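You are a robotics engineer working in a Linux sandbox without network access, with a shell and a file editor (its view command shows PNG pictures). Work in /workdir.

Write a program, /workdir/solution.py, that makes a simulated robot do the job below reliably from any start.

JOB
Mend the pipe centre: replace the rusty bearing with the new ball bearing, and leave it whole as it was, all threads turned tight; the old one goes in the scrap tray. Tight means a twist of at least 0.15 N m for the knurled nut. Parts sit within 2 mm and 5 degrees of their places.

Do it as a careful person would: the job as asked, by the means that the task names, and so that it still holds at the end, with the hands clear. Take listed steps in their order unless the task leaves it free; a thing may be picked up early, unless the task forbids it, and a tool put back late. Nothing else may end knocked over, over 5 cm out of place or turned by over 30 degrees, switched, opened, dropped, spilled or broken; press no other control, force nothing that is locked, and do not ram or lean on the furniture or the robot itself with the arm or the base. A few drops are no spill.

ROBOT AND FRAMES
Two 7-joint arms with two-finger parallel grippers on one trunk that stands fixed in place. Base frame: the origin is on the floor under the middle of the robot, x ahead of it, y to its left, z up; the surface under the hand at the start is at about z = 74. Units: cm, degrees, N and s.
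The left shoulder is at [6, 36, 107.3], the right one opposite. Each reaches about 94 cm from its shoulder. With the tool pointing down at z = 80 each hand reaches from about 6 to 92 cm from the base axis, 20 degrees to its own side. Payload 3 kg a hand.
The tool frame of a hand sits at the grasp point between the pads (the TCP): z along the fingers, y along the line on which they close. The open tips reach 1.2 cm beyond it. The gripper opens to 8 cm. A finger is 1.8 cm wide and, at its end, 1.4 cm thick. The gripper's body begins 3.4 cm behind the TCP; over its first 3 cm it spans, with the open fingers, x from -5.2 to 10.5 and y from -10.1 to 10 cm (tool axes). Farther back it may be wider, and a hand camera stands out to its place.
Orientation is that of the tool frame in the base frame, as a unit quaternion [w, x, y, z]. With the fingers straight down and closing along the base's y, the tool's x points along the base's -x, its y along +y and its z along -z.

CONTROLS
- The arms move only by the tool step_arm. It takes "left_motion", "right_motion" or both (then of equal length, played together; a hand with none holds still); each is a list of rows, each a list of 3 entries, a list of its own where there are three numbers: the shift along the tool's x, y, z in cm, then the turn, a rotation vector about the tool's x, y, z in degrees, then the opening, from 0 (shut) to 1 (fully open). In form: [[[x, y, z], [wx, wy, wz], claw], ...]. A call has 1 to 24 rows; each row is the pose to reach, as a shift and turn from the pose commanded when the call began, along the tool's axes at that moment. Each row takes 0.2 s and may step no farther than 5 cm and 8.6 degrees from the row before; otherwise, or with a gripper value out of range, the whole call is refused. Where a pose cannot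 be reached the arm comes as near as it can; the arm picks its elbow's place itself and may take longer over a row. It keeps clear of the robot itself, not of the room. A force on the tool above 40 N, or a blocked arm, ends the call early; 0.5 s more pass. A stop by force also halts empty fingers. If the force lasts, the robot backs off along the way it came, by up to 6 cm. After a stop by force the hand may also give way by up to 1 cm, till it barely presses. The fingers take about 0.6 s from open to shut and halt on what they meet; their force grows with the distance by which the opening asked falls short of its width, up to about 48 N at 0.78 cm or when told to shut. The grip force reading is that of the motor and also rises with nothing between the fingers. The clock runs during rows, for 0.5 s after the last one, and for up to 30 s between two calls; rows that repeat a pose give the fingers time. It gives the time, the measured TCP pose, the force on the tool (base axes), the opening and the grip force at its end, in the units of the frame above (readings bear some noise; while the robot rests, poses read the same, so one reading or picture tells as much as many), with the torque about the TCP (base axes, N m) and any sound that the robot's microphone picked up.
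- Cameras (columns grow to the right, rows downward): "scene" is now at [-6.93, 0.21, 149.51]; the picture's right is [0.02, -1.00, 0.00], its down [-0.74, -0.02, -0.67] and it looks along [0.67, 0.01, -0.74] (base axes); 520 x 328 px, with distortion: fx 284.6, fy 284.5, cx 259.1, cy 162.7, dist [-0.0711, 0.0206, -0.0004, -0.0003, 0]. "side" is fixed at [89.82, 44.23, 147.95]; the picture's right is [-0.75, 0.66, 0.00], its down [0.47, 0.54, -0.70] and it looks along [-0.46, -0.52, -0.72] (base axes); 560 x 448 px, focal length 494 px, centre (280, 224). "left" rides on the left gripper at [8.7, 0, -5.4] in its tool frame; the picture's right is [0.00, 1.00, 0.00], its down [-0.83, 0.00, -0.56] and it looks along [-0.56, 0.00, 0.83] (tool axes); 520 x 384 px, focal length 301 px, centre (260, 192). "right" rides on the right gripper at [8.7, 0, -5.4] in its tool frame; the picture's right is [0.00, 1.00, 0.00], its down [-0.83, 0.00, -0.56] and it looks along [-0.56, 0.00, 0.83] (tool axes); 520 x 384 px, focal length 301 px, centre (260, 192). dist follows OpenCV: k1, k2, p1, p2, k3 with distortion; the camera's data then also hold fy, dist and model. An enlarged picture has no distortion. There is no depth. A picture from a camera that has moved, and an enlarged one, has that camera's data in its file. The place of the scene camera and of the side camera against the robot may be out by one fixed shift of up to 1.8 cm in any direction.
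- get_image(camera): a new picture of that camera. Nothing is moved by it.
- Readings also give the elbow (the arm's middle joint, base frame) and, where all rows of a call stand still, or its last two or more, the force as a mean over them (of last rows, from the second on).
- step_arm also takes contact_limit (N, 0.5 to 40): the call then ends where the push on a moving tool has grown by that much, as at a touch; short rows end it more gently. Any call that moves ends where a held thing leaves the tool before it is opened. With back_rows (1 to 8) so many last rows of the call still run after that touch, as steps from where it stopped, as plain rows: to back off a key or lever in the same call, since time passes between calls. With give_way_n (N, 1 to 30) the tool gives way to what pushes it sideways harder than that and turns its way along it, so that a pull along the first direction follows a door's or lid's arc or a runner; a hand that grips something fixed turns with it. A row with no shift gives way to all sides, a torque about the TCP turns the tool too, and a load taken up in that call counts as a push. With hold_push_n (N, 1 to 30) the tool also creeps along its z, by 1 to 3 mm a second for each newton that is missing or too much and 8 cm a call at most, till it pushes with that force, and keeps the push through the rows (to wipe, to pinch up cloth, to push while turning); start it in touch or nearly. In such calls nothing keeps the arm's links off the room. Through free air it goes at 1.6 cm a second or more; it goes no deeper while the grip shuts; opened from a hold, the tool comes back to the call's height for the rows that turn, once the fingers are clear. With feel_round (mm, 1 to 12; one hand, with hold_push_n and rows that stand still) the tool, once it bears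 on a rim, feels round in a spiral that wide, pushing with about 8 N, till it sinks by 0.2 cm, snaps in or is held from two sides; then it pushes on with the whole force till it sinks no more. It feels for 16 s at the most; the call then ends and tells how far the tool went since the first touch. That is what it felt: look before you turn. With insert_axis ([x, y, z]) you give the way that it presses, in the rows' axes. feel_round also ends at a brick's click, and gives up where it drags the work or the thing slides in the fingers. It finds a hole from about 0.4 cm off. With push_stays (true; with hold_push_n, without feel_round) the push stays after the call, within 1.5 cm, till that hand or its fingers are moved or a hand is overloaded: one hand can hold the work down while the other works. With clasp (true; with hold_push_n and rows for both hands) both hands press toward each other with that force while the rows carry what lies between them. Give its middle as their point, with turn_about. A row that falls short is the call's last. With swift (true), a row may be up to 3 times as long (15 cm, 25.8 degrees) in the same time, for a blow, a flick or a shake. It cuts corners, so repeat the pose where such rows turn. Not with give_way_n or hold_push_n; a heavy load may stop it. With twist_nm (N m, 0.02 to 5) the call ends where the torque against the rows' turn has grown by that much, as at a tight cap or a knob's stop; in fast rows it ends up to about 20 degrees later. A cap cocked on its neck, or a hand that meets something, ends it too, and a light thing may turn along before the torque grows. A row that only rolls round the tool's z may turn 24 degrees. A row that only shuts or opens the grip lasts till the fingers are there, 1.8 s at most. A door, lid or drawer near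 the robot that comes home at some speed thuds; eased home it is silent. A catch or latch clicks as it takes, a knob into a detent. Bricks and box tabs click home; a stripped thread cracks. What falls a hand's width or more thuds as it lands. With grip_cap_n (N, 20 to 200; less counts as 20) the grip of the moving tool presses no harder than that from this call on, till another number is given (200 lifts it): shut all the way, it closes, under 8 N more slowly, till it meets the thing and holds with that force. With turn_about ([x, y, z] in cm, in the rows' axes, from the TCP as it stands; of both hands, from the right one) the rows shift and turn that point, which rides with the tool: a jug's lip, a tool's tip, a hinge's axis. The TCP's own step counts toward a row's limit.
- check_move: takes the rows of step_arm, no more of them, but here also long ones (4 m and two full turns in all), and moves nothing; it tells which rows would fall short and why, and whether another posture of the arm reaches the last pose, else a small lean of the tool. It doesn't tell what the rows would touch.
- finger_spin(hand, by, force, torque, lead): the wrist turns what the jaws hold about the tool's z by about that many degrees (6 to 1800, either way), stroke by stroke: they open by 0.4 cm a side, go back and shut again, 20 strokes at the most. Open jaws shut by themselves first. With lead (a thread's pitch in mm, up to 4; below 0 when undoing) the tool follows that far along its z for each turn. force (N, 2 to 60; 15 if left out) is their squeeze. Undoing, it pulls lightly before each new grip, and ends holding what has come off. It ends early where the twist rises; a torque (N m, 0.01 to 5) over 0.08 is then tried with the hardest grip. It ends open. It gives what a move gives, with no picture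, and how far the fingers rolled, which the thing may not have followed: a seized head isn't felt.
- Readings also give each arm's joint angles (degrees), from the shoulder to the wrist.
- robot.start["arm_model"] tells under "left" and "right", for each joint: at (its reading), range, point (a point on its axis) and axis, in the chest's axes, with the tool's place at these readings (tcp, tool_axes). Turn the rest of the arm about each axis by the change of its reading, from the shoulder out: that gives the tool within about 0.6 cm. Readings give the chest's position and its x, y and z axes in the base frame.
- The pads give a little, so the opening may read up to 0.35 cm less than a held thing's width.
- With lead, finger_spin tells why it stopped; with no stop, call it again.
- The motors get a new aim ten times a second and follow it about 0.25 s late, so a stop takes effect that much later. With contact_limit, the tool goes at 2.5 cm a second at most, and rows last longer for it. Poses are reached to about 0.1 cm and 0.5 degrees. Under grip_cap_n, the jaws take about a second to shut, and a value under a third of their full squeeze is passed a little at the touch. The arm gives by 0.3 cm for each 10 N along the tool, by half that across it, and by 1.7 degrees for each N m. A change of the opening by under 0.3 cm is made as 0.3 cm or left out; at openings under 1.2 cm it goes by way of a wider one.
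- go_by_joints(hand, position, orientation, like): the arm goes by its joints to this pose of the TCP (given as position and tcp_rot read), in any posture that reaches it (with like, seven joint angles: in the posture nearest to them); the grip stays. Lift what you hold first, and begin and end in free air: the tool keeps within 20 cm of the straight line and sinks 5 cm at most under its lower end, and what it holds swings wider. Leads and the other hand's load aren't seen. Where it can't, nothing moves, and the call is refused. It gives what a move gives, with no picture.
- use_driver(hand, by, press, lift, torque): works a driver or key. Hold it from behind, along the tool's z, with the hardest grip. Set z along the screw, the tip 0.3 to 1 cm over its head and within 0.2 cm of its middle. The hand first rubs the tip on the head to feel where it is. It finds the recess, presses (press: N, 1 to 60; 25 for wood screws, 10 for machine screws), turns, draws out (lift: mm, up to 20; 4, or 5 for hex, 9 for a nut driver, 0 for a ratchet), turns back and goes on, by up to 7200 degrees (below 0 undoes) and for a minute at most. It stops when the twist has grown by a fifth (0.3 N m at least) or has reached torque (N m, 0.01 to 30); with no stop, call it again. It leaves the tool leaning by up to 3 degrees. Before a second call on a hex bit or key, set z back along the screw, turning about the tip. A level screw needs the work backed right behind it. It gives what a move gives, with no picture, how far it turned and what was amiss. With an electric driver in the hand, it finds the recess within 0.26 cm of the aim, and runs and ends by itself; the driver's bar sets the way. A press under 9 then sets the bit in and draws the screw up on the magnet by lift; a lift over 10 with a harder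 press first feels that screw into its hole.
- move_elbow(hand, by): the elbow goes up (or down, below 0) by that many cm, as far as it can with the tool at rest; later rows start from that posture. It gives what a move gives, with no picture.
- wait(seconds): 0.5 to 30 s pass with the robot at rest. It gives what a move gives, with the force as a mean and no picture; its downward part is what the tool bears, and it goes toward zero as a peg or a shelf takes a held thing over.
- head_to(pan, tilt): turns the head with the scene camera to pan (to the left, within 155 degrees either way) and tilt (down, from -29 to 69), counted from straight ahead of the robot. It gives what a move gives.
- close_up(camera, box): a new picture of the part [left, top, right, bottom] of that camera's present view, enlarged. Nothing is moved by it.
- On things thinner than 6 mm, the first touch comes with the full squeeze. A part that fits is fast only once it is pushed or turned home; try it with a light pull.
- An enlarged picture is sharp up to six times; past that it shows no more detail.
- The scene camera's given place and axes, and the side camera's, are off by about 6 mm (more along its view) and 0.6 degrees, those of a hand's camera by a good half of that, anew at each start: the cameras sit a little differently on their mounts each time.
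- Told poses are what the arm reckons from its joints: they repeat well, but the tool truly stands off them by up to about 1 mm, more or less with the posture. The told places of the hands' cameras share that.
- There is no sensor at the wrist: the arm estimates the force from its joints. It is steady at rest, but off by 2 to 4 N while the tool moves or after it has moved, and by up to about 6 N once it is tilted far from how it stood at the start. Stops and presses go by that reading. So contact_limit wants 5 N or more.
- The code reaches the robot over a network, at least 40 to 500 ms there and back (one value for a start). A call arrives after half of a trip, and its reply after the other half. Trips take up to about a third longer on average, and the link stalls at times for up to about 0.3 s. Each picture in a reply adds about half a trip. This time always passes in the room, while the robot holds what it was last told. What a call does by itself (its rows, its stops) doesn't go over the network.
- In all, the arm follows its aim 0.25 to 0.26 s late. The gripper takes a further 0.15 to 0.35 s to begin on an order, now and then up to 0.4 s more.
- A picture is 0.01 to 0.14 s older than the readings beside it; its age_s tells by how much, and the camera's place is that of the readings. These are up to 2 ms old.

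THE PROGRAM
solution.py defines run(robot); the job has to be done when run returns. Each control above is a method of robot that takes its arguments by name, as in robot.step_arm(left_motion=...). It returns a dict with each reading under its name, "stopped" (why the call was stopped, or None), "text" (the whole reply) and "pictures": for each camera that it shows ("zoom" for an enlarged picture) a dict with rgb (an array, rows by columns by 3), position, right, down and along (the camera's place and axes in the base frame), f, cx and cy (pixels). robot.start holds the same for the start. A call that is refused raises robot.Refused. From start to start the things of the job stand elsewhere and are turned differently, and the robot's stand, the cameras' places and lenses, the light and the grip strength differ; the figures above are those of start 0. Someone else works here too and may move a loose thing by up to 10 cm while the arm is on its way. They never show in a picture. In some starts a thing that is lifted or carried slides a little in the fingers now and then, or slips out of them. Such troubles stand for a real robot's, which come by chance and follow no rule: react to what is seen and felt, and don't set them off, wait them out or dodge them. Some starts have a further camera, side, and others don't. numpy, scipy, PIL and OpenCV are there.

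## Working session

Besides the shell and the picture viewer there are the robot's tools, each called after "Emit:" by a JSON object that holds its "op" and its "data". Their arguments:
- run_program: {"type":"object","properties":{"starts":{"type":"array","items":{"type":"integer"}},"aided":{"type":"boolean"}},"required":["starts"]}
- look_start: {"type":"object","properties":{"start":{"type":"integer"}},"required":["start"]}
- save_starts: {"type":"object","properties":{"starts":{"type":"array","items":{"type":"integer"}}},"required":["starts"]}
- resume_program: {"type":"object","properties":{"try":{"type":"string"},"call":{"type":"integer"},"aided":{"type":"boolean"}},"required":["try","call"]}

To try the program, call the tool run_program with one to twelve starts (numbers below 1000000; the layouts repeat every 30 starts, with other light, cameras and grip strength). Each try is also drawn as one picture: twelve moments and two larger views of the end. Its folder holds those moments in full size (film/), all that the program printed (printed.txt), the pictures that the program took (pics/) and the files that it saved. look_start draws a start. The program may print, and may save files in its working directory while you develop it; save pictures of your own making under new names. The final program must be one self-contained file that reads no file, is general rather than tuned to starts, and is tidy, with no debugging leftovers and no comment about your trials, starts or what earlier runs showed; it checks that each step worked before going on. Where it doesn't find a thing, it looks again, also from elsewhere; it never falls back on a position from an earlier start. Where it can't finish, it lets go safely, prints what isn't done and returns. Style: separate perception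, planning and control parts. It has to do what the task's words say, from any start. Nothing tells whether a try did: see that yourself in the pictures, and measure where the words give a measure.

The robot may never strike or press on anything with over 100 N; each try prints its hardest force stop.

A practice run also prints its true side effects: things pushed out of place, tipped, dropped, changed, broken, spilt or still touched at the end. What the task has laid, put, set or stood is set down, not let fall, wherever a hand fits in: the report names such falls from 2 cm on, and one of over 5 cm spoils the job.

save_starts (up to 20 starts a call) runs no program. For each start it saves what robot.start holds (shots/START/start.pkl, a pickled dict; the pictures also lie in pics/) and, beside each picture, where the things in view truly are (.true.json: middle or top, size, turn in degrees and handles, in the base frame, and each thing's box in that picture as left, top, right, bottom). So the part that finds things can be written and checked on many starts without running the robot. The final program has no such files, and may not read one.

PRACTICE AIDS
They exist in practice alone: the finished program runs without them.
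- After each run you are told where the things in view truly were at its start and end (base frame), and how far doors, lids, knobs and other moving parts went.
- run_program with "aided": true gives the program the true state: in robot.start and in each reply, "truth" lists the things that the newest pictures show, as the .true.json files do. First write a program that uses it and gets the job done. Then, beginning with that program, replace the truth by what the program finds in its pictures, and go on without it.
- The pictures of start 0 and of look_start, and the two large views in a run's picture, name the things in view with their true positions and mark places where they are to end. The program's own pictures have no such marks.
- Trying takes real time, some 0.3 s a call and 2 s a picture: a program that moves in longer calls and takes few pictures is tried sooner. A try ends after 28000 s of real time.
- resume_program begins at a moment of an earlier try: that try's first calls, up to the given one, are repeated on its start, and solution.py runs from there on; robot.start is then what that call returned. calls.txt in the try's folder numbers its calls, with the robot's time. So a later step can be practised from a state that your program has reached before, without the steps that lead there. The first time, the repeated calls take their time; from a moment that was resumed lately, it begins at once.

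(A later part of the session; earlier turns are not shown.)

```bash
cd /workdir; cat src/c_scene.py src/d_plan.py
```

```text
# ---------------------------------------------------------------------------
# Perception: colours, boxes and the search for parts
# ---------------------------------------------------------------------------

# Logarithms of red and of blue over green, less those of the table's mat.
COLOURS = {"mat": (0.0, 0.0), "grey": (0.14, 0.15), "navy": (-0.14, 0.33), "azure": (-0.43, 0.38),
           "red": (1.13, 0.04), "rust": (0.6, -0.16), "brass": (0.3, -0.6)}


def tones(view):
    """For each pixel: red over green, blue over green and brightness, as logarithms."""
    logs = np.log(view.rgb + 4)
    return np.dstack([logs[..., 0] - logs[..., 1], logs[..., 2] - logs[..., 1], logs.mean(axis=2)])


def mat_tone(view):
    """The tone of the table's mat, in a view that it fills for the most part."""
    pixels = tones(view)[::3, ::3].reshape(-1, 3)
    tone = np.median(pixels[pixels[:, :2].sum(axis=1) < np.percentile(pixels[:, :2].sum(axis=1), 60)], axis=0)
    return np.median(pixels[np.linalg.norm(pixels[:, :2] - tone[:2], axis=1) < 0.08], axis=0)


def colour_masks(view, mat):
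    """Sorts the pixels by colour. Light grey ones also count as white."""
    relative = tones(view) - mat
    nearest = np.argmin([np.linalg.norm(relative[..., :2] - c, axis=2) for c in COLOURS.values()], axis=0)
    masks = {name: (nearest == index).astype(np.uint8) for index, name in enumerate(COLOURS)}
    masks["white"] = masks["grey"] & (relative[..., 2] > 0.2)
    return masks


def opened(mask, size):
    return cv2.morphologyEx(mask, cv2.MORPH_OPEN, np.ones((size, size), np.uint8))


def patches(mask):
    """The pixels of each patch in a mask, the largest patch first."""
    count, labels, stats, _ = cv2.connectedComponentsWithStats(mask)
    order = 1 + np.argsort(-stats[1:count, cv2.CC_STAT_AREA])
    return [np.argwhere(labels == label)[:, ::-1] for label in order[:8]]


def silhouette(view, points):
    mask = np.zeros(view.rgb.shape[:2], np.uint8)
    hull = cv2.convexHull(np.round(16 * np.clip(view.project(points), -3000, 3000)).astype(np.int32))
    return cv2.fillConvexPoly(mask, hull, 1, shift=4)


def ground_outline(view, pixels):
    """The outline on the table that lies under or behind these pixels."""
    return cv2.convexHull(view.on_level(pixels, TABLE)[:, :2].astype(np.float32))[:, 0]


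def depth_in(polygon, place):
    """How far a place lies inside a polygon; below 0 outside it."""
    return cv2.pointPolygonTest(polygon, (float(place[0]), float(place[1])), True)


def find_box(view, masks, box, allowed):
    """The box's place and turn, from the patch of its colour that it explains best."""
    best, best_share = None, 0.5
    for pixels in patches(opened(masks[box.colour], 3))[:5]:
        middle = view.on_level(pixels.mean(axis=0), TABLE + 0.6 * box.size[2])
        if len(pixels) < 0.25 * box.size[0] * box.size[1] * view.scale(middle) ** 2 or not allowed(middle):
            continue
        patch = np.zeros(view.rgb.shape[:2], np.uint8)
        patch[pixels[:, 1], pixels[:, 0]] = 1
        gain = patch.astype(np.float32) - masks["mat"]

        def moved(step):
            return replace(box, centre=middle[:2] + step[:2], yaw=10 * step[2])

        def loss(step):
            return -cv2.sumElems(gain * silhouette(view, moved(step).corners()))[0] / len(pixels)

        start = min((np.array([0, 0, yaw / 10]) for yaw in range(-90, 90, 15)), key=loss)
        result = minimize(loss, start, method="Nelder-Mead", options={
            "initial_simplex": start + np.vstack([np.zeros(3), np.eye(3)]), "xatol": 0.05, "maxfev": 120})
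        if -result.fun > best_share:
            best, best_share = moved(result.x), -result.fun
    return best


def standing(part, place, floor):
    return Pose(np.array([*place[:2], floor + part.half]))


def lying(part, place, floor):
    """The part on its side at a place, pointing every way."""
    return [Pose(np.array([*place[:2], floor + part.radius]), turn(heading * UP)[:, 0])
            for heading in range(0, 360 if part is CONE else 180, 15)]


def colour_share(view, mask, part, pose):
    """How much of the part's picture lies in a colour's mask."""
    points = outline(part, pose, view)[0]
    inside = silhouette(view, placed(points, pose)) > 0 if len(points) > 2 else []
    return float(mask[inside].mean()) if np.any(inside) else 0.0


def righted(part, pose):
    """The same pose with its axis upward, for the parts that are alike from both ends."""
    return replace(pose, axis=-pose.axis) if part is not CONE and pose.axis[2] < 0 else pose


def recognise(view, mask, part, rounds, reach):
    """The part's pose in a close view, or None.

    rounds holds lists of guesses, the likeliest list first; a good fit ends the search.
    """
    fits = []
    for guesses in rounds:
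        snapped = sorted((snap(view, part, guess, reach) for guess in guesses), key=lambda p: -p.quality)
        for guess in snapped[:4]:
            pose = refine([view], part, guess, (0.5, 0.5, 0.3), 8.0, 0.3)
            if pose.quality > 0.45 and colour_share(view, mask, part, pose) > 0.2:
                fits.append(righted(part, pose))
        if any(pose.quality > (0.55 if part is CONE else 0.7) for pose in fits):
            break
    return max(fits, key=lambda pose: pose.quality, default=None)


def loose_guesses(view, part, pose, floors):
    """Rounds of guesses for a loose part near a pose: as it is, standing, lying and leaning."""
    pixel = view.project(pose.centre)
    places = [(view.on_level(pixel, floor + part.half), floor) for floor in floors]
    return [[pose], [standing(part, *place) for place in places],
            [guess for place in places for guess in lying(part, *place)],
            [Pose(standing(part, *place).centre + 0.6 * UP, turn(heading * UP) @ turn([0, lean, 0]) @ UP)
             for place in places for lean in (22, 50) for heading in range(0, 360, 45)]]


def settled(view, part, pose, floors):
    """A more exact pose for a part that evidently stands flat on one of these floors."""
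    floor = min(floors, key=lambda level: abs(level + part.half - pose.centre[2]))
    if pose.lean > 5 or abs(floor + part.half - pose.centre[2]) > 0.6:
        return pose
    return refine([view], part, Pose(view.on_level(view.project(pose.centre), floor + part.half)), reach=0.1)


def spot(view, mask, part, floors):
    """Places in a wide view where the part may be, as standing poses, the likeliest first.

    floors(place) gives the heights of the surfaces on which a part could rest there.
    """
    seeds = np.argwhere(mask)[:, ::-1]
    found = []
    for level in FLOORS:
        cells, counts = np.unique(np.round(view.on_level(seeds, level + part.half)[:, :2] / 2),
                                  axis=0, return_counts=True)
        for place, count in zip(2 * cells, counts):
            pose = standing(part, place, level)
            if count > 0.4 * view.scale(pose.centre) ** 2 and level in floors(place):
                pose = snap(view, part, pose, 1.3)
                share = colour_share(view, mask, part, pose)
                if share > 0.15:
                    found.append(replace(pose, quality=pose.quality + min(share, 0.4)))
    best = []
    for pose in sorted(found, key=lambda pose: -pose.quality):
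        if all(np.linalg.norm(pose.centre[:2] - other.centre[:2]) > part.radius + 2 for other in best):
            best.append(pose)
    return best


# ---------------------------------------------------------------------------
# Planning: where things are, and how a hand gets at them
# ---------------------------------------------------------------------------

STUD_TIP = TABLE + 12.6
NUT_FREE = TABLE + 13.2  # the nut's middle where its thread begins
SKY = TABLE + 14.7       # hands and their loads travel above this height
PITCH = 0.15
LEAFLET_SLOPE = 2.75
FINGER_TIP = 1.2
CAMERA_PLACE = np.array([8.7, 0.0, -5.4])
SHOULDERS = {"left": np.array([6.0, 36.0]), "right": np.array([6.0, -36.0])}
REACH = 79.0
CELL, MAP_CORNER, MAP_SHAPE = 0.25, np.array([0.0, -80.0]), (640, 480)


def pointing_down(yaw=0.0, tilt=0.0):
    """The tool's axes. At yaw 0 its camera is on the robot's side; a tilt above 0 lowers the camera."""
    return turn(yaw * UP) @ np.diag([-1.0, 1.0, -1.0]) @ turn([0, -tilt, 0])


def block(xs, ys, zs):
    """Points all through a block, given by its spans."""
    spans = [np.linspace(a, b, int(abs(b - a) / 0.7) + 2) for a, b in (xs, ys, zs)]
    return np.stack(np.meshgrid(*spans), axis=-1).reshape(-1, 3)


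def hand_shape(opening):
    """Points of a hand in its tool frame: fingers, body, camera and wrist."""
    inner = opening / 2
    finger = np.vstack([block((-0.9, 0.9), (inner, inner + 1.4), (FINGER_TIP, -1.0)),
                        block((-1.1, 1.1), (inner + 0.3, inner + 2.2), (-1.0, -2.0)),
                        block((-1.2, 1.2), (inner + 0.3, inner + 3.0), (-2.0, -3.4))])
    body = [block((-3.6, 3.4), (-10.2, 10.2), (z, z)) for z in (-3.2, -6.0, -10.0)]
    wrist = [block((-6.0, 6.0), (-6.0, 6.0), (z, z)) for z in (-11.0, -16.0, -22.0)]
    return np.vstack([finger, finger * [1, -1, 1], *body, *wrist,
                      block((7.0, 12.0), (-2.0, 2.0), (-3.6, -9.0))])


def depth_below(part, axis):
    """How far a part reaches below its middle."""
    return max(r * np.hypot(axis[0], axis[1]) - z * axis[2] for r, z in part.profile)


def in_reach(side, place):
    return np.linalg.norm(place[:2] - SHOULDERS[side]) < REACH


class Bench:
    """What is known of the table and of the things on it."""

    def __init__(self, table, leaflet, holder):
        self.table, self.leaflet = table, leaflet
        self.boxes = {HOLDER.colour: holder}
        self.poses = {}

    @property
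    def spindle(self):
        return self.boxes[HOLDER.colour].centre

    def seat(self, part):
        return Pose(np.array([*self.spindle, TABLE + part.seat]))

    def on_spindle(self, pose):
        return np.linalg.norm(pose.centre[:2] - self.spindle) < 0.8

    def along_spindle(self, part):
        """The poses that a part may have between its seat and the spindle's tip."""
        return [Pose(np.array([*self.spindle, z]))
                for z in np.arange(TABLE + part.seat, STUD_TIP + part.half + 0.2, 0.2)]

    def open_ground(self, place):
        return depth_in(self.table, place) > 0 > depth_in(self.leaflet, place)

    def floor(self, place):
        return TABLE + max([box.floor for box in self.boxes.values() if box.distance(place) < 0], default=0)

    def floors(self, place, doubt=2.0):
        """The surfaces that may lie under a place that is only roughly known."""
        if not self.open_ground(place):
            return set()
        levels = {TABLE + box.floor for box in self.boxes.values() if box.distance(place) < doubt}
        covered = any(box.distance(place) < -doubt for box in self.boxes.values())
        return levels if covered else levels | {TABLE}

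    def in_tray(self, pose):
        tray = self.boxes.get(TRAY.colour)
        return tray is not None and tray.distance(pose.centre) < -1.5 and pose.centre[2] < TABLE + 2.0

    def heights(self, without):
        """A map of how high everything but one part stands."""
        x, y = np.meshgrid(*(MAP_CORNER[k] + CELL * np.arange(MAP_SHAPE[1 - k]) for k in (0, 1)))
        places = np.dstack([x, y])
        behind = cv2.fillConvexPoly(np.zeros(MAP_SHAPE, np.uint8),
                                    np.round((self.leaflet - MAP_CORNER) / CELL).astype(np.int32), 1)
        layers = [np.minimum(np.cumsum(behind, axis=1) * behind * CELL * LEAFLET_SLOPE, 27)]
        for box in self.boxes.values():
            distance = box.distance(places)
            layers.append(np.where(distance < -0.8, box.floor, box.size[2]) * (distance < 0))
        lugs = replace(self.boxes[HOLDER.colour], size=(3.0, 13.8, 1.2))
        layers.append(lugs.size[2] * (lugs.distance(places) < 0))
        from_axis = np.linalg.norm(places - self.spindle, axis=2)
        layers += [(OLD.seat - OLD.half) * (from_axis < OLD.radius), (STUD_TIP - TABLE) * (from_axis < 0.85)]
        for part, pose in self.poses.items():
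            if part is not without:
                radius = part.radius if pose.lean < 10 else np.hypot(part.radius, part.half)
                top = pose.centre[2] + depth_below(part, -pose.axis) - TABLE
                layers.append(top * (np.linalg.norm(places - pose.centre[:2], axis=2) < radius))
        return (TABLE + np.max(layers, axis=0)).astype(np.float32)

    def crowding(self, without):
        """A function that tells how tight it is for some points: 0 if free, infinite if they touch."""
        heights = self.heights(without)
        maps = [(cv2.dilate(heights, cv2.getStructuringElement(cv2.MORPH_ELLIPSE, (size, size))), cost)
                for size, cost in ((3, np.inf), (7, 60.0), (15, 25.0))]

        def cost_of(points):
            column, row = np.clip(np.round((points[:, :2] - MAP_CORNER) / CELL).astype(int),
                                  0, np.array(MAP_SHAPE[::-1]) - 1).T
            return next((cost for grown, cost in maps if np.any(points[:, 2] < grown[row, column])), 0.0)

        return cost_of

    def free_spots(self, part, sides):
        """Places on the bare table where a part can wait within reach of these arms, the best first."""
        others = [pose.centre[:2] for other, pose in self.poses.items() if other is not part]
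        ranked = []
        for place in block((self.spindle[0] - 28, self.spindle[0] - 8), (-30, 30), (0, 0))[::5, :2]:
            gap = min([box.distance(place) for box in self.boxes.values()]
                      + [np.linalg.norm(place - other) - 2.5 for other in others])
            if gap < 6 or place[0] < 32 or depth_in(self.table, place) < 8:
                continue
            stretch = max(np.linalg.norm(place - SHOULDERS[side]) for side in sides)
            ranked.append((np.linalg.norm(place - self.spindle) + 2 * max(0, 12 - gap)
                           + 2 * max(0, stretch - (REACH - 15)), tuple(place)))
        return [np.array(place) for _, place in sorted(ranked)]


@dataclass
class Target:
    """A pose of the tool at a part, and how far the fingers open there."""
    position: np.ndarray
    yaw: float
    tilt: float
    opening: float

    @property
    def axes(self):
        return pointing_down(self.yaw, self.tilt)

    def hand_points(self):
        return self.position + hand_shape(self.opening) @ self.axes.T

    def raised_to(self, z):
        return replace(self, position=np.array([*self.position[:2], z]))

    def clear_of(self, floor):
        """The same, but high enough for the finger tips to stay off a floor."""
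        tips = FINGER_TIP * np.cos(np.radians(self.tilt)) + 0.9 * abs(np.sin(np.radians(self.tilt)))
        return self.raised_to(max(self.position[2], floor + tips + 0.08))


def by_cost(ranked):
    return [target for cost, target in sorted(ranked, key=lambda pair: pair[0]) if np.isfinite(cost)]


def plan_looks(bench, part, pose):
    """Poses above a part from which the hand's camera has a free sight of it, the best first."""
    crowding = bench.crowding(part)
    ranked = []
    for yaw in range(-135, 181, 45):
        target = Target(pose.centre, yaw, 0, part.opening).raised_to(SKY + FINGER_TIP)
        sight = np.linspace(pose.centre, target.position + target.axes @ CAMERA_PLACE, 40)
        hidden = not bench.on_spindle(pose) and crowding(sight) > 50
        ranked.append((crowding(target.hand_points()) / 2 + 100 * hidden + 0.3 * abs(yaw), target))
    return by_cost(ranked)


def plan_grasps(bench, part, pose):
    """Ways to take a part across its diameter without touching anything else, the best first."""
    if bench.on_spindle(pose) and pose.lean < 12:
        return [Target(pose.centre + part.grip * UP, 0, 0, part.opening)]
    crowding = bench.crowding(part)
    floor = pose.centre[2] - depth_below(part, pose.axis)
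    heading = np.degrees(np.arctan2(pose.axis[1], pose.axis[0]))
    yaws = [(heading + way + 180) % 360 - 180 for way in (0, 180)]
    if pose.lean < 20:
        yaws, point = [*yaws, *range(-165, 181, 15)], pose.centre + part.grip * UP
    else:
        waist = np.mean([z for r, z in part.profile if r == part.radius])
        point = pose.centre + waist * pose.axis + 0.3 * UP
    ranked = []
    for yaw in yaws:
        for tilt in (0, 15, -15, 30, -30, 45, -45):
            for opening in (part.opening, 2 * part.radius + 0.9):
                target = Target(point, yaw, tilt, opening).clear_of(floor)
                skew = abs(target.axes[:, 1] @ pose.axis) if pose.lean > 4 else 0
                top_away = part is CONE and pose.lean > 45 and target.axes[:, 0] @ pose.axis < 0
                ranked.append((crowding(target.hand_points()) + 0.15 * abs(yaw) + 3 * abs(tilt) + 300 * skew
                               + 5 * (part.opening - opening) + 300 * top_away, target))
    return by_cost(ranked)


def resting_target(part, held, place, floor, yaw, tilt):
    """The tool's pose at which a held part touches a floor; held is its pose in the tool frame."""
    axes = pointing_down(yaw, tilt)
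    centre = np.array([*place[:2], floor + depth_below(part, axes @ held.axis)])
    return Target(centre - axes @ held.centre, yaw, tilt, part.opening).clear_of(floor)


def plan_set_downs(bench, part, held, place):
    """Ways to set a held part down at a place, as nearly upright as can be, the best first."""
    crowding = bench.crowding(part)
    floor = bench.floor(place)
    ranked = []
    for tilt in range(-60, 46, 5):
        for yaw in range(-150, 181, 30):
            target = resting_target(part, held, place, floor, yaw, tilt)
            points = target.hand_points()
            lean = righted(part, Pose(place, target.axes @ held.axis)).lean
            if points[(points - target.position) @ target.axes[:, 2] < -3, 2].min() > floor + 0.6:
                ranked.append((crowding(points) + 3 * lean + abs(tilt) + 0.1 * abs(yaw), target))
    return by_cost(ranked)


def plan_mounting(bench, part, held):
    """The tool's axes and position at which a held part stands upright in its place on the spindle."""
    axes = pointing_down()
    axis = axes @ held.axis
    if Pose(held.centre, axis).lean > 2.0:
        axes = turn(np.degrees(np.cross(axis, UP))) @ axes
    centre = np.array([*bench.spindle, NUT_FREE]) if part is NUT else bench.seat(part).centre
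    return centre - axes @ held.centre, axes
```

```bash
cd /workdir; cat src/e_control.py; cat dev/wrap.py; cat dev/build.sh
```

```text
# ---------------------------------------------------------------------------
# Control: cameras and arms
# ---------------------------------------------------------------------------

WRIST_MIDDLE = -45.0     # the middle of the last joint's range
PARKED = {"left": np.array([42.0, 42.0, 105.0]), "right": np.array([42.0, -42.0, 105.0])}
LOOKOUT = TABLE + 30.0   # a hand at this height passes over the leaflet


class Trouble(Exception):
    """A step went wrong in a way that another attempt may put right."""


class Failure(Exception):
    """The job cannot be finished."""


class Camera:
    """A camera that is fixed, or rides on an arm."""

    def __init__(self, robot, name, picture, arm=None):
        self.robot, self.name, self.arm = robot, name, arm
        self.mount, self.mat = np.zeros(6), None
        self.model = View(picture)
        position, axes = self.carrier()
        self.offset, self.heading = (self.model.eye - position) @ axes, axes.T @ self.model.axes

    def carrier(self):
        return (self.arm.position, self.arm.axes) if self.arm else (np.zeros(3), np.eye(3))

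    def enlarge(self, corner, size):
        box = [int(round(v)) for v in (*corner, *(corner + size))]
        return self.robot.close_up(camera=self.name, box=box)["pictures"]["zoom"]

    def close(self, point, half):
        """An enlarged view that reaches half cm above and below a point."""
        position, axes = self.carrier()
        model = self.model
        model.eye, model.axes = position + axes @ self.offset, axes @ self.heading
        size = model.size * np.clip(2 * half * model.scale(point) / model.size[1], 1 / 6, 1)
        corner = np.clip(model.project(point) - size / 2, 0, model.size - size)
        return View(self.enlarge(corner, size), self.mount)

    def wide(self):
        """All that a hand's camera sees, but for the rows that show the fingers."""
        picture = self.enlarge(np.zeros(2), self.model.size)
        return View({**picture, "rgb": picture["rgb"][:int(0.71 * self.model.size[1])]}, self.mount)

    def colours(self, view):
        """The view's colour masks. The camera's first view tells it the colour of the mat."""
        if self.mat is None:
            self.mat = mat_tone(view)
        return colour_masks(view, self.mat)


class Arm:
    """One arm with its gripper and camera."""

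    def __init__(self, robot, side):
        self.robot, self.side = robot, side
        self.read(robot.start)
        self.opening = min(self.width, 8.0)
        self.load = None     # the part in the fingers
        self.held = None     # its pose in the tool frame
        self.camera = Camera(robot, side, robot.start["pictures"][side], self)

    def read(self, reply):
        w, *xyz = reply[f"{self.side}_tcp_rot"]
        self.axes = Rotation.from_quat([*xyz, w]).as_matrix()
        self.position = np.array(reply[f"{self.side}_position"], float)
        self.width = reply[f"{self.side}_gripper_width"]
        self.torque = reply[f"{self.side}_wrist_torque"][2]
        self.wrist = reply[f"{self.side}_joint angles"][6]
        return reply

    def order(self, control, **arguments):
        try:
            return self.read(getattr(self.robot, control)(**arguments))
        except self.robot.Refused as refusal:
            raise Trouble(f"the {self.side} arm refused a move: {refusal}") from None

    def step(self, rows, **options):
        """Plays rows of shift and turn. Tells whether a touch ended them."""
        motion = [[[float(v) for v in shift], [float(v) for v in rotation], self.opening / 8]
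                  for shift, rotation in rows]
        stopped = self.order("step_arm", **{f"{self.side}_motion": motion}, **options)["stopped"] or ""
        if self.load and stopped:
            self.order("wait", seconds=1.0)
        if self.load and not self.grips(self.load):
            part, self.load = self.load, None
            raise Trouble(f"the {part.name} slipped out of the fingers")
        return bool(stopped) and "left the tool" not in stopped

    def grips(self, part):
        return abs(self.width - 2 * part.radius + 0.1) < 0.35

    def set_opening(self, opening):
        if opening != self.opening:
            self.opening, self.load = opening, None
            self.step([(np.zeros(3), np.zeros(3))], grip_cap_n=200)

    def swing_to(self, position, axes):
        """The turn about the vertical to a pose, the way round that suits the wrist, and its angle there."""
        inward = 1 if self.side == "right" else -1
        there, here = (np.degrees(np.arctan2(*(p[:2] - SHOULDERS[self.side])[::-1]))
                       for p in (position, self.position))
        short = np.degrees(np.arctan2(axes[1, 1], axes[0, 1]) - np.arctan2(self.axes[1, 1], self.axes[0, 1]))
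        ways = [(swing, self.wrist + inward * (there - here - swing))
                for swing in (short - 360, short, short + 360)]
        return min(ways, key=lambda way: abs(way[1] - WRIST_MIDDLE) + 0.05 * abs(way[0]))

    def rows_to(self, position, axes, pace, turn_pace=8.0):
        swing = self.swing_to(position, axes)[0]
        rest = Rotation.from_matrix(self.axes.T @ turn(-swing * UP) @ axes).as_rotvec(degrees=True)
        shift = (position - self.position) @ self.axes
        count = int(max(np.linalg.norm(shift) / pace, (abs(swing) + np.linalg.norm(rest)) / turn_pace)) + 1
        turns = [self.axes.T @ turn(swing * k / count * UP) @ self.axes @ turn(rest * k / count)
                 for k in range(1, count + 1)]
        return [(shift * k / count, Rotation.from_matrix(rotation).as_rotvec(degrees=True))
                for k, rotation in enumerate(turns, 1)]

    def glide(self, position, axes=None, pace=3.0, touch=None):
        """Moves straight to a pose, by pace cm a row. Tells whether a touch of that many N ended it."""
        axes = self.axes if axes is None else axes
        for _ in range(8):
            rows = self.rows_to(position, axes, pace)
            if self.step(rows[:22], **({"contact_limit": touch} if touch else {})):
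                if touch:
                    return True
                raise Trouble(f"the {self.side} arm met something on its way")
            if len(rows) <= 22 and np.linalg.norm(position - self.position) < 0.6:
                return False
        raise Trouble(f"the {self.side} arm does not get where it should")

    def reaches(self, target):
        """Whether the arm gets to a target from where it is, and over it."""
        if abs(self.swing_to(target.position, target.axes)[1] - WRIST_MIDDLE) > 150:
            return False
        above = target.raised_to(max(target.position[2], self.travel_height(target.axes))).position
        rows = self.rows_to(above, target.axes, 30.0, 60.0)
        rows.append(((target.position - self.position) @ self.axes, rows[-1][1]))
        motion = [[shift.tolist(), rotation.tolist(), self.opening / 8] for shift, rotation in rows]
        return "fall short" not in self.robot.check_move(**{f"{self.side}_motion": motion})["text"]

    def first_reachable(self, targets):
        for target in targets[:25]:
            if self.reaches(target):
                return target
        raise Trouble(f"the {self.side} hand finds no free way there")

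    def load_pose(self):
        return Pose(self.position + self.axes @ self.held.centre, self.axes @ self.held.axis)

    def travel_height(self, axes):
        """How high the tool has to be for the hand and its load to pass over the spindle."""
        lowest = (hand_shape(8.0) @ axes.T)[:, 2].min()
        if self.load:
            lowest = min(lowest, (axes @ self.held.centre)[2] - depth_below(self.load, axes @ self.held.axis))
        return SKY - lowest

    def rise(self, z):
        if self.position[2] < z - 0.3:
            self.glide(np.array([*self.position[:2], z]), pace=1.0)

    def travel(self, position, axes):
        """Goes to a pose that is above a place: up if need be, across, and down as far as asked."""
        near = np.linalg.norm(position[:2] - self.position[:2]) < 1.5 and np.trace(axes.T @ self.axes) > 2.98
        if near:
            self.glide(np.array([*position[:2], max(position[2], self.position[2])]), axes)
        else:
            height = max(self.travel_height(self.axes), self.travel_height(axes))
            self.rise(height)
            self.glide(np.array([*position[:2], max(position[2], height)]), axes)
        if self.position[2] > position[2] + 0.3 and self.glide(position, pace=0.5, touch=12):
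            raise Trouble(f"the {self.side} hand came down on something")

    def over(self, place, axes):
        """Goes to the height of travel over a place."""
        self.travel(np.array([*place[:2], self.travel_height(axes)]), axes)

    def park(self):
        if np.linalg.norm(self.position - PARKED[self.side]) > 2:
            self.rise(SKY + 6)
            self.travel(PARKED[self.side], pointing_down())

    def spin(self, degrees, force):
        """Turns the nut in the fingers along its thread, till that many degrees or a stop."""
        way = np.sign(degrees)
        for _ in range(6):
            reply = self.order("finger_spin", hand=self.side, by=float(way * min(abs(degrees), 1800)),
                               force=force, lead=float(way * 10 * PITCH))
            degrees -= reply["fingers rolled"]
            if reply["stopped"] or way * degrees < 30:
                break
        self.opening = self.width

    def twist(self):
        """Turns what the fingers hold clockwise till it resists, lets go, and gives the twist in N m."""
        self.set_opening(0.0)
        at_rest = self.torque
        for _ in range(12):
            self.step([(np.zeros(3), 1.5 * UP), (np.zeros(3), 3.0 * UP)])
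            if self.torque - at_rest > 0.4:
                break
        loaded = self.torque
        self.set_opening(NUT.opening)
        return loaded - self.torque

    def feel_round(self):
        """Feels for the way down with a part that bears on a rim."""
        self.step([(np.zeros(3), np.zeros(3))] * 2, hold_push_n=10, feel_round=3)




# ===== practice wrapper =====
import time as _time, pickle as _pickle, traceback as _tb
np.set_printoptions(precision=2, suppress=True, linewidth=200)
_LOG=[]; _T0=_time.time(); _N=[0]; _TRUTH={}; _CLK=[0]; _PIC=[0]
def _log(*a):
    _LOG.append(f"{_CLK[0]:6.1f} #{_N[0]:3d} p{_PIC[0]:02d} "+' '.join(str(x) for x in a))
class _Robot:
    def __init__(s,r): s._r=r; s.start=r.start; s.Refused=r.Refused
    def __getattr__(s,n):
        def f(**kw):
            _N[0]+=1
            if _N[0]>1300 or _time.time()-_T0>1200: raise RuntimeError('practice budget')
            r=getattr(s._r,n)(**kw); _CLK[0]=r.get('clock',_CLK[0])
            for t in r.get('truth',[]):
                if 'centre' in t and not(t['name']=='ball bearing' and abs(t['centre'][2]-80.9)<0.15): _TRUTH[t['name']]=t
            if n=='close_up':
                _PIC[0]+=1; _pickle.dump(dict(full=r['pictures']['zoom'],truth=r.get('truth',[]),side=kw['camera']),open(f'p{_PIC[0]:03d}.pkl','wb'))
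            if r.get('stopped') or n=='finger_spin':
                sd='left' if 'left_motion' in kw or kw.get('hand')=='left' else 'right'
                _log('  stop',n,(r['stopped'] or '')[:60],r.get(sd+'_position'),r.get(sd+'_wrist_force'),r.get(sd+'_gripper_width'),r.get('fingers rolled',''))
            if n=='check_move' and 'fall short' in r['text']: _log('  short',r['text'][:110])
            return r
        return f
def _true(part):
    t=_TRUTH.get('ball bearing' if part is NEW else part.name)
    return '' if t is None else f"true {t['centre']} {t['tilt']}"
def _fmt(p): return 'None' if p is None else f"{p.centre} lean {p.lean:.1f} q {p.quality:.2f}"
def _hook(cls,name,after):
    old=getattr(cls,name)
    def new(s,*a,**k):
        try: r=old(s,*a,**k)
        except (Trouble,Failure) as e: _log(name,'!!',e); raise
        after(s,r,*a); return r
    setattr(cls,name,new)
_hook(Workplace,'look_at',lambda s,r,arm,part,g,reach:_log('look',arm.side[0],part.name,_fmt(r),_true(part),'' if r else f'guess {g.centre}'))
_hook(Workplace,'look_at_load',lambda s,r,arm:_log('load',arm.load.name,arm.held.centre,_fmt(arm.load_pose()),_true(arm.load)))
_hook(Workplace,'calibrate',lambda s,r,arm:_log('cal',arm.side,arm.camera.mount,s.bench.spindle))
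_hook(Workplace,'survey',lambda s,r:_log('survey',{k:(b.centre,round(b.yaw)) for k,b in s.bench.boxes.items()},'leaflet',round(-depth_in(s.bench.leaflet,s.bench.spindle),1)))
_hook(Workplace,'search',lambda s,r,part,pl:_log('search done',part.name))
_hook(Arm,'twist',lambda s,r:_log('twist',round(r,2)))
_hook(Arm,'first_reachable',lambda s,r,t:(r.yaw or r.tilt) and _log('  target',r.position,round(r.yaw),r.tilt,r.opening))
_hook(Arm,'feel_round',lambda s,r:_log('feel',s.position))
_hook(Job,'take',lambda s,r,arm,part:_log('took',part.name,arm.width))
_hook(Job,'lower',lambda s,r,arm,*a:None)
_run=run
def run(robot):
    try: _run(_Robot(robot))
    finally:
        open('log.txt','w').write('\n'.join(_LOG)+'\n'); print('calls',_N[0],'pics',_PIC[0],'real',round(_time.time()-_T0),[l[18:] for l in _LOG if 'twist' in l])
#!/bin/bash
cd /workdir; cat src/[a-f]_*.py > /tmp/core.py
if [ "$1" = final ]; then cp /tmp/core.py solution.py; else cat /tmp/core.py dev/wrap.py "$@" > solution.py; fi
python3 -m py_compile solution.py && wc -l solution.py
```

```bash
cd /workdir; cat src/f_job.py
```

```text
# ---------------------------------------------------------------------------
# Control: looking about
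# ---------------------------------------------------------------------------

class Workplace:
    """The arms and cameras, and what they have found out about the bench."""

    def __init__(self, robot):
        self.robot = robot
        self.arms = {side: Arm(robot, side) for side in SHOULDERS}
        self.scene = self.bench = self.fitter = None

    def use(self, side):
        """An arm, once the other one is out of its way."""
        for other in self.arms.values():
            if other.side != side:
                other.park()
        return self.arms.get(side)

    def arm_for(self, place, sides=()):
        """An arm that reaches a place: one of these if possible, else the nearer one."""
        return self.use(min(SHOULDERS, key=lambda side: (
            not (side in sides and in_reach(side, place)), np.linalg.norm(place[:2] - SHOULDERS[side]))))

    def overview(self):
        """The head's view of the bench, with both arms out of the way."""
        self.use(None)
        view = self.scene.close(np.array([58.0, 0.0, TABLE]), 33)
        return view, self.scene.colours(view)

    def map_bench(self, view, masks):
        """The table, the leaflet and the holder as the head sees them, or None."""
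        table = ground_outline(view, patches(opened(masks["mat"], 3))[0])
        outlines = [ground_outline(view, pixels) for pixels in patches(opened(masks["white"], 3))]
        leaflet = next((o for o in outlines if o[:, 0].min() > 50 and abs(o[:, 1].mean()) < 40), None)
        if leaflet is None:
            return None
        bench = Bench(table, leaflet, None)
        holder = find_box(view, masks, HOLDER, lambda p: bench.open_ground(p) and depth_in(table, p) > 8)
        return holder and Bench(table, leaflet, holder)

    def note_boxes(self, view, masks):
        """Notes where the tray and the carton stand, if the view shows them."""
        for box in (TRAY, CARTON):
            found = find_box(view, masks, box, self.bench.open_ground)
            if found and np.mean(view.shows(view.project(found.corners()))) > 0.7:
                self.bench.boxes[box.colour] = found

    def survey(self):
        """Finds the things of the job, and calibrates the cameras on the pipe centre's nut."""
        for pan, tilt in ((0, 48), (-12, 42), (12, 54)):
            self.robot.head_to(pan=pan, tilt=tilt)
            self.scene = Camera(self.robot, "scene", self.robot.get_image(camera="scene")["pictures"]["scene"])
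            view, masks = self.overview()
            self.bench = self.map_bench(view, masks)
            if self.bench:
                break
        else:
            raise Failure("the pipe centre is not to be seen")
        rough = self.bench.spindle
        self.fitter = "right" if in_reach("right", rough) else "left"
        for side in sorted(SHOULDERS, key=lambda side: side == self.fitter):
            if side == self.fitter or in_reach(side, self.bench.spindle):
                self.calibrate(self.use(side))
        holder = self.bench.boxes[HOLDER.colour]
        self.scene.mount[:3] = np.array([*(holder.centre - rough), 0]) @ view.told_axes
        view.remount(self.scene.mount)
        self.bench.table += holder.centre - rough
        self.bench.leaflet += holder.centre - rough
        self.note_boxes(view, masks)
        self.bench.poses = {part: self.bench.seat(part) for part in (NUT, CONE, OLD)}
        if CARTON.colour in self.bench.boxes:
            self.bench.poses[NEW] = standing(NEW, self.bench.boxes[CARTON.colour].centre, TABLE + CARTON.floor)

    def calibrate(self, arm):
        """Looks at the nut from several heights and sides, for the camera's error and the spindle's axis."""
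        bench = self.bench
        arm.set_opening(8.0)
        for offset in ((0, 0), (-4, 4), (-4, -4)):
            arm.travel(np.array([*(bench.spindle + offset), LOOKOUT]), pointing_down())
            view = arm.camera.wide()
            holder = find_box(view, arm.camera.colours(view), HOLDER,
                              lambda place: np.linalg.norm(place[:2] - bench.spindle) < 8)
            if holder is None:
                continue
            bench.boxes[HOLDER.colour] = holder
            nut = bench.seat(NUT)
            views = [arm.camera.close(nut.centre, 4.0)]
            around = [(SKY + FINGER_TIP, yaw) for yaw in (0, 90, 180, -90)]
            for z, yaw in [(SKY + 7, 0)] + around:
                arm.glide(np.array([*bench.spindle, z]), pointing_down(yaw * (1 if arm.side == "right" else -1)))
                views.append(arm.camera.close(nut.centre, 2.8))
            mount, nut = calibrate(views, NUT, nut)
            if nut.quality > 0.4:
                arm.camera.mount = mount
                bench.boxes[HOLDER.colour] = replace(holder, centre=nut.centre[:2])
                return
        raise Failure(f"the {arm.side} hand's camera does not find the nut on the pipe centre")

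    def glance(self, arm):
        """A wide view from where a hand is."""
        view = arm.camera.wide()
        masks = arm.camera.colours(view)
        self.note_boxes(view, masks)
        return view, masks

    def look_at(self, arm, part, guess, reach):
        """The part's pose as a hand sees it within reach of a guess, or None. It is noted either way."""
        bench = self.bench
        view = arm.camera.close(guess.centre, part.radius + part.half + reach + 0.6)
        mask = arm.camera.colours(view)[part.colour]
        floors = bench.floors(guess.centre, reach + 1) or {TABLE}
        if bench.on_spindle(guess):
            askew = [replace(pose, axis=turn(heading * UP) @ turn([0, 15, 0]) @ UP)
                     for pose in bench.along_spindle(part)[::2] for heading in range(0, 360, 90)]
            pose = recognise(view, mask, part, [[guess], bench.along_spindle(part), askew], 0.3)
        else:
            pose = recognise(view, mask, part, loose_guesses(view, part, guess, floors), reach)
            pose = pose and settled(view, part, pose, floors)
        if pose and (pose.centre[2] > TABLE + part.seat - 0.5 if bench.on_spindle(pose)
                     else bench.open_ground(pose.centre)):
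            bench.poses[part] = pose
            return pose
        bench.poses.pop(part, None)
        return None

    def inspect(self, arm, part, guess):
        """Takes a hand over a guess, and looks at the part from there."""
        target = arm.first_reachable(plan_looks(self.bench, part, guess))
        arm.travel(target.position, target.axes)
        return self.look_at(arm, part, guess, 3.0)

    def look_at_load(self, arm):
        """Measures how the held part sits in the fingers."""
        part, pose = arm.load, arm.load_pose()
        view = arm.camera.close(pose.centre, part.radius + part.half + 0.8)
        slid = [replace(pose, centre=pose.centre - drop * UP) for drop in (0.0, 0.3, 0.6)]
        swung = [replace(guess, axis=turn(angle * arm.axes[:, 1]) @ guess.axis)
                 for guess in slid for angle in (-30, -15, 15, 30)]
        for guesses, lean in ((slid, 2.0), (slid + swung, 8.0)):
            seen = max((refine([view], part, guess, (0.15, 0.15, 0.3), lean, 0.2) for guess in guesses),
                       key=lambda fitted: fitted.quality)
            if seen.quality > 0.55:
                break
        if seen.quality < 0.4:
            raise Trouble(f"the {part.name} does not sit in the fingers as it should")
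        arm.held = Pose((seen.centre - arm.position) @ arm.axes, seen.axis @ arm.axes)

    def outlooks(self, place):
        """Wide views, one after another: from over a place, from the head, and from round the holder."""
        stations = [place[:2], None] + [self.bench.spindle + offset for offset in ((6, 0), (2, 16), (2, -16))]
        for station in stations:
            if station is None:
                view, masks = self.overview()
                self.note_boxes(view, masks)
                yield view, masks
            elif any(in_reach(side, station) for side in SHOULDERS):
                arm = self.arm_for(station, [self.fitter])
                arm.rise(SKY + 8)
                arm.travel(np.array([*station, LOOKOUT]), pointing_down())
                yield self.glance(arm)

    def search(self, part, place):
        """Looks for a part that is not where it was thought to be, beginning at a place."""
        bench = self.bench
        on_spindle = part not in (NUT, CONE) or part is NUT or NUT not in bench.poses
        if on_spindle and np.linalg.norm(place[:2] - bench.spindle) < 6:
            if self.inspect(self.use(self.fitter), part, bench.seat(part)):
                return
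        tried = []
        for view, masks in self.outlooks(place):
            mask = masks[part.colour].copy()
            for other, pose in bench.poses.items():
                points = outline(other, pose, view)[0]
                if len(points) > 2:
                    mask[silhouette(view, placed(points, pose)) > 0] = 0
            fresh = [guess for guess in spot(view, mask, part, bench.floors) if guess.quality > 0.45
                     and sum(np.linalg.norm(guess.centre[:2] - old) < 1.5 for old in tried) < 2]
            for guess in fresh[:3]:
                tried.append(guess.centre[:2])
                try:
                    if self.inspect(self.arm_for(guess.centre, [self.fitter]), part, guess):
                        return
                except Trouble:
                    continue
        if not self.inspect(self.use(self.fitter), part, bench.seat(part)):
            raise Failure(f"the {part.name} is nowhere to be seen")


# ---------------------------------------------------------------------------
# Control: the job
# ---------------------------------------------------------------------------

TIGHT = 0.25             # N m: well over the twist that the job asks for


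class Job(Workplace):
    """Takes the pipe centre apart and puts it together again."""

    def take(self, arm, part):
        """Picks a part up. It is looked at once more from close by, in case it has been moved."""
        bench = self.bench
        pose = bench.poses[part]
        pose = self.inspect(arm, part, pose)
        for _ in range(4):
            if pose is None:
                raise Trouble(f"the {part.name} is not where it was")
            target = arm.first_reachable(plan_grasps(bench, part, pose))
            arm.set_opening(target.opening)
            if bench.on_spindle(pose) or target.tilt:
                break
            arm.travel(target.position + 4.5 * UP, target.axes)
            before, pose = pose, self.look_at(arm, part, pose, 1.5)
            if pose and np.linalg.norm(pose.centre - before.centre) < 0.5 and abs(pose.axis @ before.axis) > 0.99:
                target = replace(target, position=target.position + pose.centre - before.centre)
                break
        else:
            raise Trouble(f"the {part.name} does not stay in one place")
        arm.travel(target.raised_to(min(arm.position[2], arm.travel_height(target.axes))).position, target.axes)
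        if arm.glide(target.position, target.axes, pace=0.4, touch=12) and arm.position[2] > target.position[2] + 0.3:
            raise Trouble(f"the fingers do not get down to the {part.name}")
        held = Pose((pose.centre - arm.position) @ arm.axes * [1, 0, 1], unit(pose.axis @ arm.axes * [1, 0, 1]))
        if part is NUT and bench.on_spindle(pose):
            arm.spin(-(360 * max(NUT_FREE - pose.centre[2], 0) / PITCH + 540), 35)
        arm.set_opening(0.0)
        if not arm.grips(part):
            raise Trouble(f"the fingers missed the {part.name}")
        arm.load, arm.held = part, held
        del bench.poses[part]
        if arm.glide(arm.position + 1.5 * UP, pace=0.3, touch=18):
            arm.set_opening(target.opening)
            raise Trouble(f"the {part.name} does not come free")
        arm.rise(arm.travel_height(arm.axes))

    def lower(self, arm, aim, slack, on_spindle=False):
        """Lowers the held part till it rests. aim() gives the tool's pose for that as the part now sits."""
        for attempt in range(4):
            position, axes = aim()
            arm.travel(np.array([*position[:2], arm.position[2]]), axes)
            if on_spindle:
                arm.glide(np.array([*position[:2], arm.position[2]]), axes)
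            touched = arm.glide(position - 0.4 * UP, axes, pace=0.25 if on_spindle else 0.5, touch=10)
            self.look_at_load(arm)
            if arm.position[2] - aim()[0][2] < (slack if touched else 0.15):
                return
            if on_spindle and attempt in (1, 2):
                arm.feel_round()
        raise Trouble(f"the {arm.load.name} does not go down to its place")

    def release(self, arm):
        """Lets go of the part, and gives its pose as it is then seen from above."""
        part, pose = arm.load, arm.load_pose()
        arm.set_opening(part.opening)
        self.bench.poses[part] = pose
        if pose.lean > 10 or arm.axes[2, 2] > -0.98:
            return self.inspect(arm, part, pose)
        arm.rise(SKY + FINGER_TIP if self.bench.on_spindle(pose) else arm.position[2] + 5)
        return self.look_at(arm, part, pose, 1.5)

    def set_down(self, arm, place):
        """Sets the held part down at a place on the table or in the tray."""
        part, floor = arm.load, self.bench.floor(place)
        self.look_at_load(arm)
        chosen = arm.first_reachable(plan_set_downs(self.bench, part, arm.held, place))
        arm.over(chosen.position, chosen.axes)

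        def aim():
            return resting_target(part, arm.held, place, floor, chosen.yaw, chosen.tilt).position, chosen.axes

        self.lower(arm, aim, 0.6)
        pose = self.release(arm)
        if pose is None:
            raise Trouble(f"the {part.name} is not where it was set down")
        return pose

    def bare_spot(self, arm, sides):
        """Carries the held part over a place that these arms reach and that is seen to be bare."""
        taken = []
        for _ in range(4):
            spots = [place for place in self.bench.free_spots(arm.load, sides)
                     if all(np.linalg.norm(place - other) > 8 for other in taken)]
            if not spots:
                break
            arm.over(spots[0], pointing_down())
            view, masks = self.glance(arm)
            patch = silhouette(view, block((-4, 4), (-4, 4), (0, 0)) + [*spots[0], TABLE]) > 0
            if masks["mat"][patch].mean() > 0.95:
                return spots[0]
            taken.append(spots[0])
        raise Trouble("there is no free place on the table")

    def set_aside(self, arm, sides=()):
        self.set_down(arm, self.bare_spot(arm, {arm.side, *(sides or [self.fitter])}))

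    def scrap(self, arm):
        """Sets the old bearing down in the middle of the tray."""
        for _ in range(4):
            place = self.tray().centre
            arm.over(place, pointing_down())
            del self.bench.boxes[TRAY.colour]
            self.glance(arm)
            if TRAY.colour not in self.bench.boxes:
                arm.rise(LOOKOUT)
                self.glance(arm)
            elif np.linalg.norm(self.tray().centre - place) < 1.5:
                break
        pose = self.set_down(arm, self.tray().centre)
        arm.rise(SKY + FINGER_TIP)
        self.glance(arm)
        if not self.bench.in_tray(pose):
            raise Trouble("the old bearing does not lie in the tray")

    def tray(self):
        if TRAY.colour not in self.bench.boxes:
            for _ in self.outlooks(self.bench.spindle):
                if TRAY.colour in self.bench.boxes:
                    break
            else:
                raise Failure("the scrap tray is nowhere to be seen")
        return self.bench.boxes[TRAY.colour]

    def mount(self, arm):
        """Puts the held part on the spindle; the nut is then screwed down."""
        bench, part = self.bench, arm.load
        arm.over(bench.spindle, pointing_down())
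        self.look_at_load(arm)
        self.lower(arm, lambda: plan_mounting(bench, part, arm.held), 0.2, on_spindle=True)
        if part is NUT:
            arm.load = None
            self.screw_down(arm)
            arm.rise(SKY + FINGER_TIP)
            pose = self.look_at(arm, part, bench.seat(part), 0.3)
        else:
            pose = self.release(arm)
        if pose is None or pose.lean > 4 or np.linalg.norm(pose.centre - bench.seat(part).centre) > 0.18:
            raise Trouble(f"the {part.name} does not sit in its place")

    def screw_down(self, arm):
        """Runs the nut down its thread, and turns it till it is felt to be tight."""
        seat = self.bench.seat(NUT).centre[2]
        height = NUT_FREE
        for _ in range(6):
            arm.spin(360 * max(height - seat, 0) / PITCH + 180, 20)
            arm.set_opening(NUT.opening)
            pose = self.look_at(arm, NUT, self.bench.seat(NUT), 0.3)
            if pose is None or pose.centre[2] > max(height - 0.1, seat + 0.15):
                raise Trouble("the nut does not run down its thread")
            height = pose.centre[2]
            arm.glide(np.array([*self.bench.spindle, height + NUT.grip]), pointing_down())
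            if height < seat + 0.15 and arm.twist() > TIGHT:
                return
        raise Trouble("the nut does not come tight")

    def let_go(self, arm):
        """Frees a hand after trouble. What it still holds is lowered till it touches, on a free spot if it can."""
        if arm.load:
            part = arm.load
            try:
                self.bare_spot(arm, [arm.side])
            except Trouble:
                pass
            for _ in range(3):
                if arm.load and arm.glide(np.array([*arm.position[:2], TABLE + 1.0]), pace=0.5, touch=12):
                    break
            self.bench.poses.pop(part, None)
        arm.set_opening(max(arm.width + 1.0, 5.0) if arm.width < 7 else 8.0)
        arm.rise(SKY + FINGER_TIP)

    def bring(self, part, sides, finish):
        """Has one of these arms pick a part up and finish with it, and tries again after trouble.

        A part that lies on its side, or that only the other arm reaches, is first stood on a free spot.
        """
        place, trouble = self.bench.spindle, None
        for _ in range(10):
            arm = None
            try:
                if part not in self.bench.poses:
                    self.search(part, place)
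                place = self.bench.poses[part].centre
                arm = self.arm_for(place, sides())
                self.take(arm, part)
                upright = righted(part, Pose(place, pointing_down() @ arm.held.axis)).lean < 6
                if arm.side in sides() and upright:
                    return finish(arm)
                self.set_aside(arm, sides())
            except Trouble as error:
                trouble = error
                print(f"Trying again: {trouble}.")
                if arm:
                    self.recover(arm)
                    place = arm.position
        raise Failure(trouble or f"the {part.name} cannot be stood upright")

    def recover(self, arm):
        for _ in range(2):
            try:
                return self.let_go(arm)
            except Trouble:
                continue

    def check_scrap(self):
        """Makes sure that the old bearing still lies in the tray."""
        view, masks = self.overview()
        self.note_boxes(view, masks)
        if not any(self.bench.in_tray(pose) for pose in spot(view, masks[OLD.colour], OLD, self.bench.floors)[:1]):
            self.bring(OLD, self.tray_sides, self.scrap)

    def tray_sides(self):
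        place = self.tray().centre
        return ([side for side in SHOULDERS if in_reach(side, place)]
                or [min(SHOULDERS, key=lambda side: np.linalg.norm(place - SHOULDERS[side]))])

    def steps(self):
        def fitter():
            return [self.fitter]

        return [("find the pipe centre", self.survey),
                ("take the nut off", lambda: self.bring(NUT, fitter, self.set_aside)),
                ("take the cone head off", lambda: self.bring(CONE, fitter, self.set_aside)),
                ("put the rusty bearing in the scrap tray", lambda: self.bring(OLD, self.tray_sides, self.scrap)),
                ("fit the new bearing", lambda: self.bring(NEW, fitter, self.mount)),
                ("put the cone head back", lambda: self.bring(CONE, fitter, self.mount)),
                ("screw the nut on tight", lambda: self.bring(NUT, fitter, self.mount)),
                ("check the scrap tray", self.check_scrap),
                ("take the hands clear", lambda: self.use(None))]


def run(robot):
    job = Job(robot)
    steps = job.steps()
    for index, (_, step) in enumerate(steps):
        try:
            step()
        except (Trouble, Failure, robot.Refused) as error:
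            for arm in job.arms.values():
                job.recover(arm)
            print(f"Stopped: {error}. Not done: {'; '.join(name for name, _ in steps[index:])}.")
            return
    print("The pipe centre is mended and its nut is tight; the rusty bearing lies in the scrap tray.")
```

View /workdir/runs/015_start0/film.png

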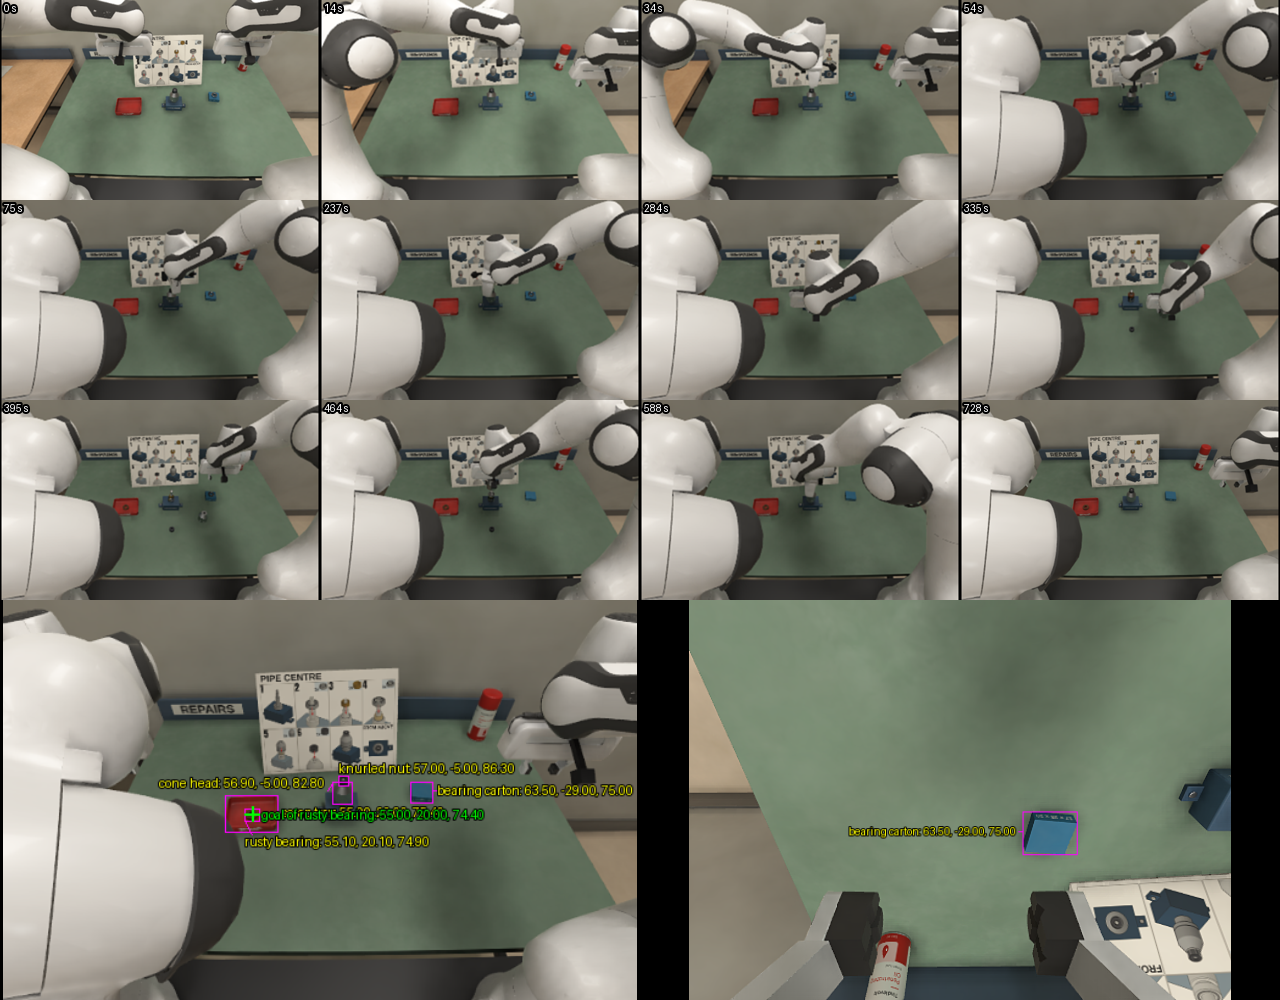

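```bash
cd /workdir; ls runs/015_start0 | head -30; cat runs/015_start0/printed.txt; nproc; free -g
```

```text
calls.txt
film
film.png
log.txt
p001.pkl
p002.pkl
p003.pkl
p004.pkl
p005.pkl
p006.pkl
p007.pkl
p008.pkl
p009.pkl
p010.pkl
p011.pkl
p012.pkl
p013.pkl
p014.pkl
p015.pkl
p016.pkl
p017.pkl
p018.pkl
p019.pkl
p020.pkl
p021.pkl
p022.pkl
p023.pkl
p024.pkl
p025.pkl
p026.pkl
The pipe centre is mended and its nut is tight; the rusty bearing lies in the scrap tray.
calls 195 pics 48 real 343 ['ist 0.44']
2
               total        used        free      shared  buff/cache   available
Mem:               3           0           3           0           0           3
Swap:              0           0           0
```

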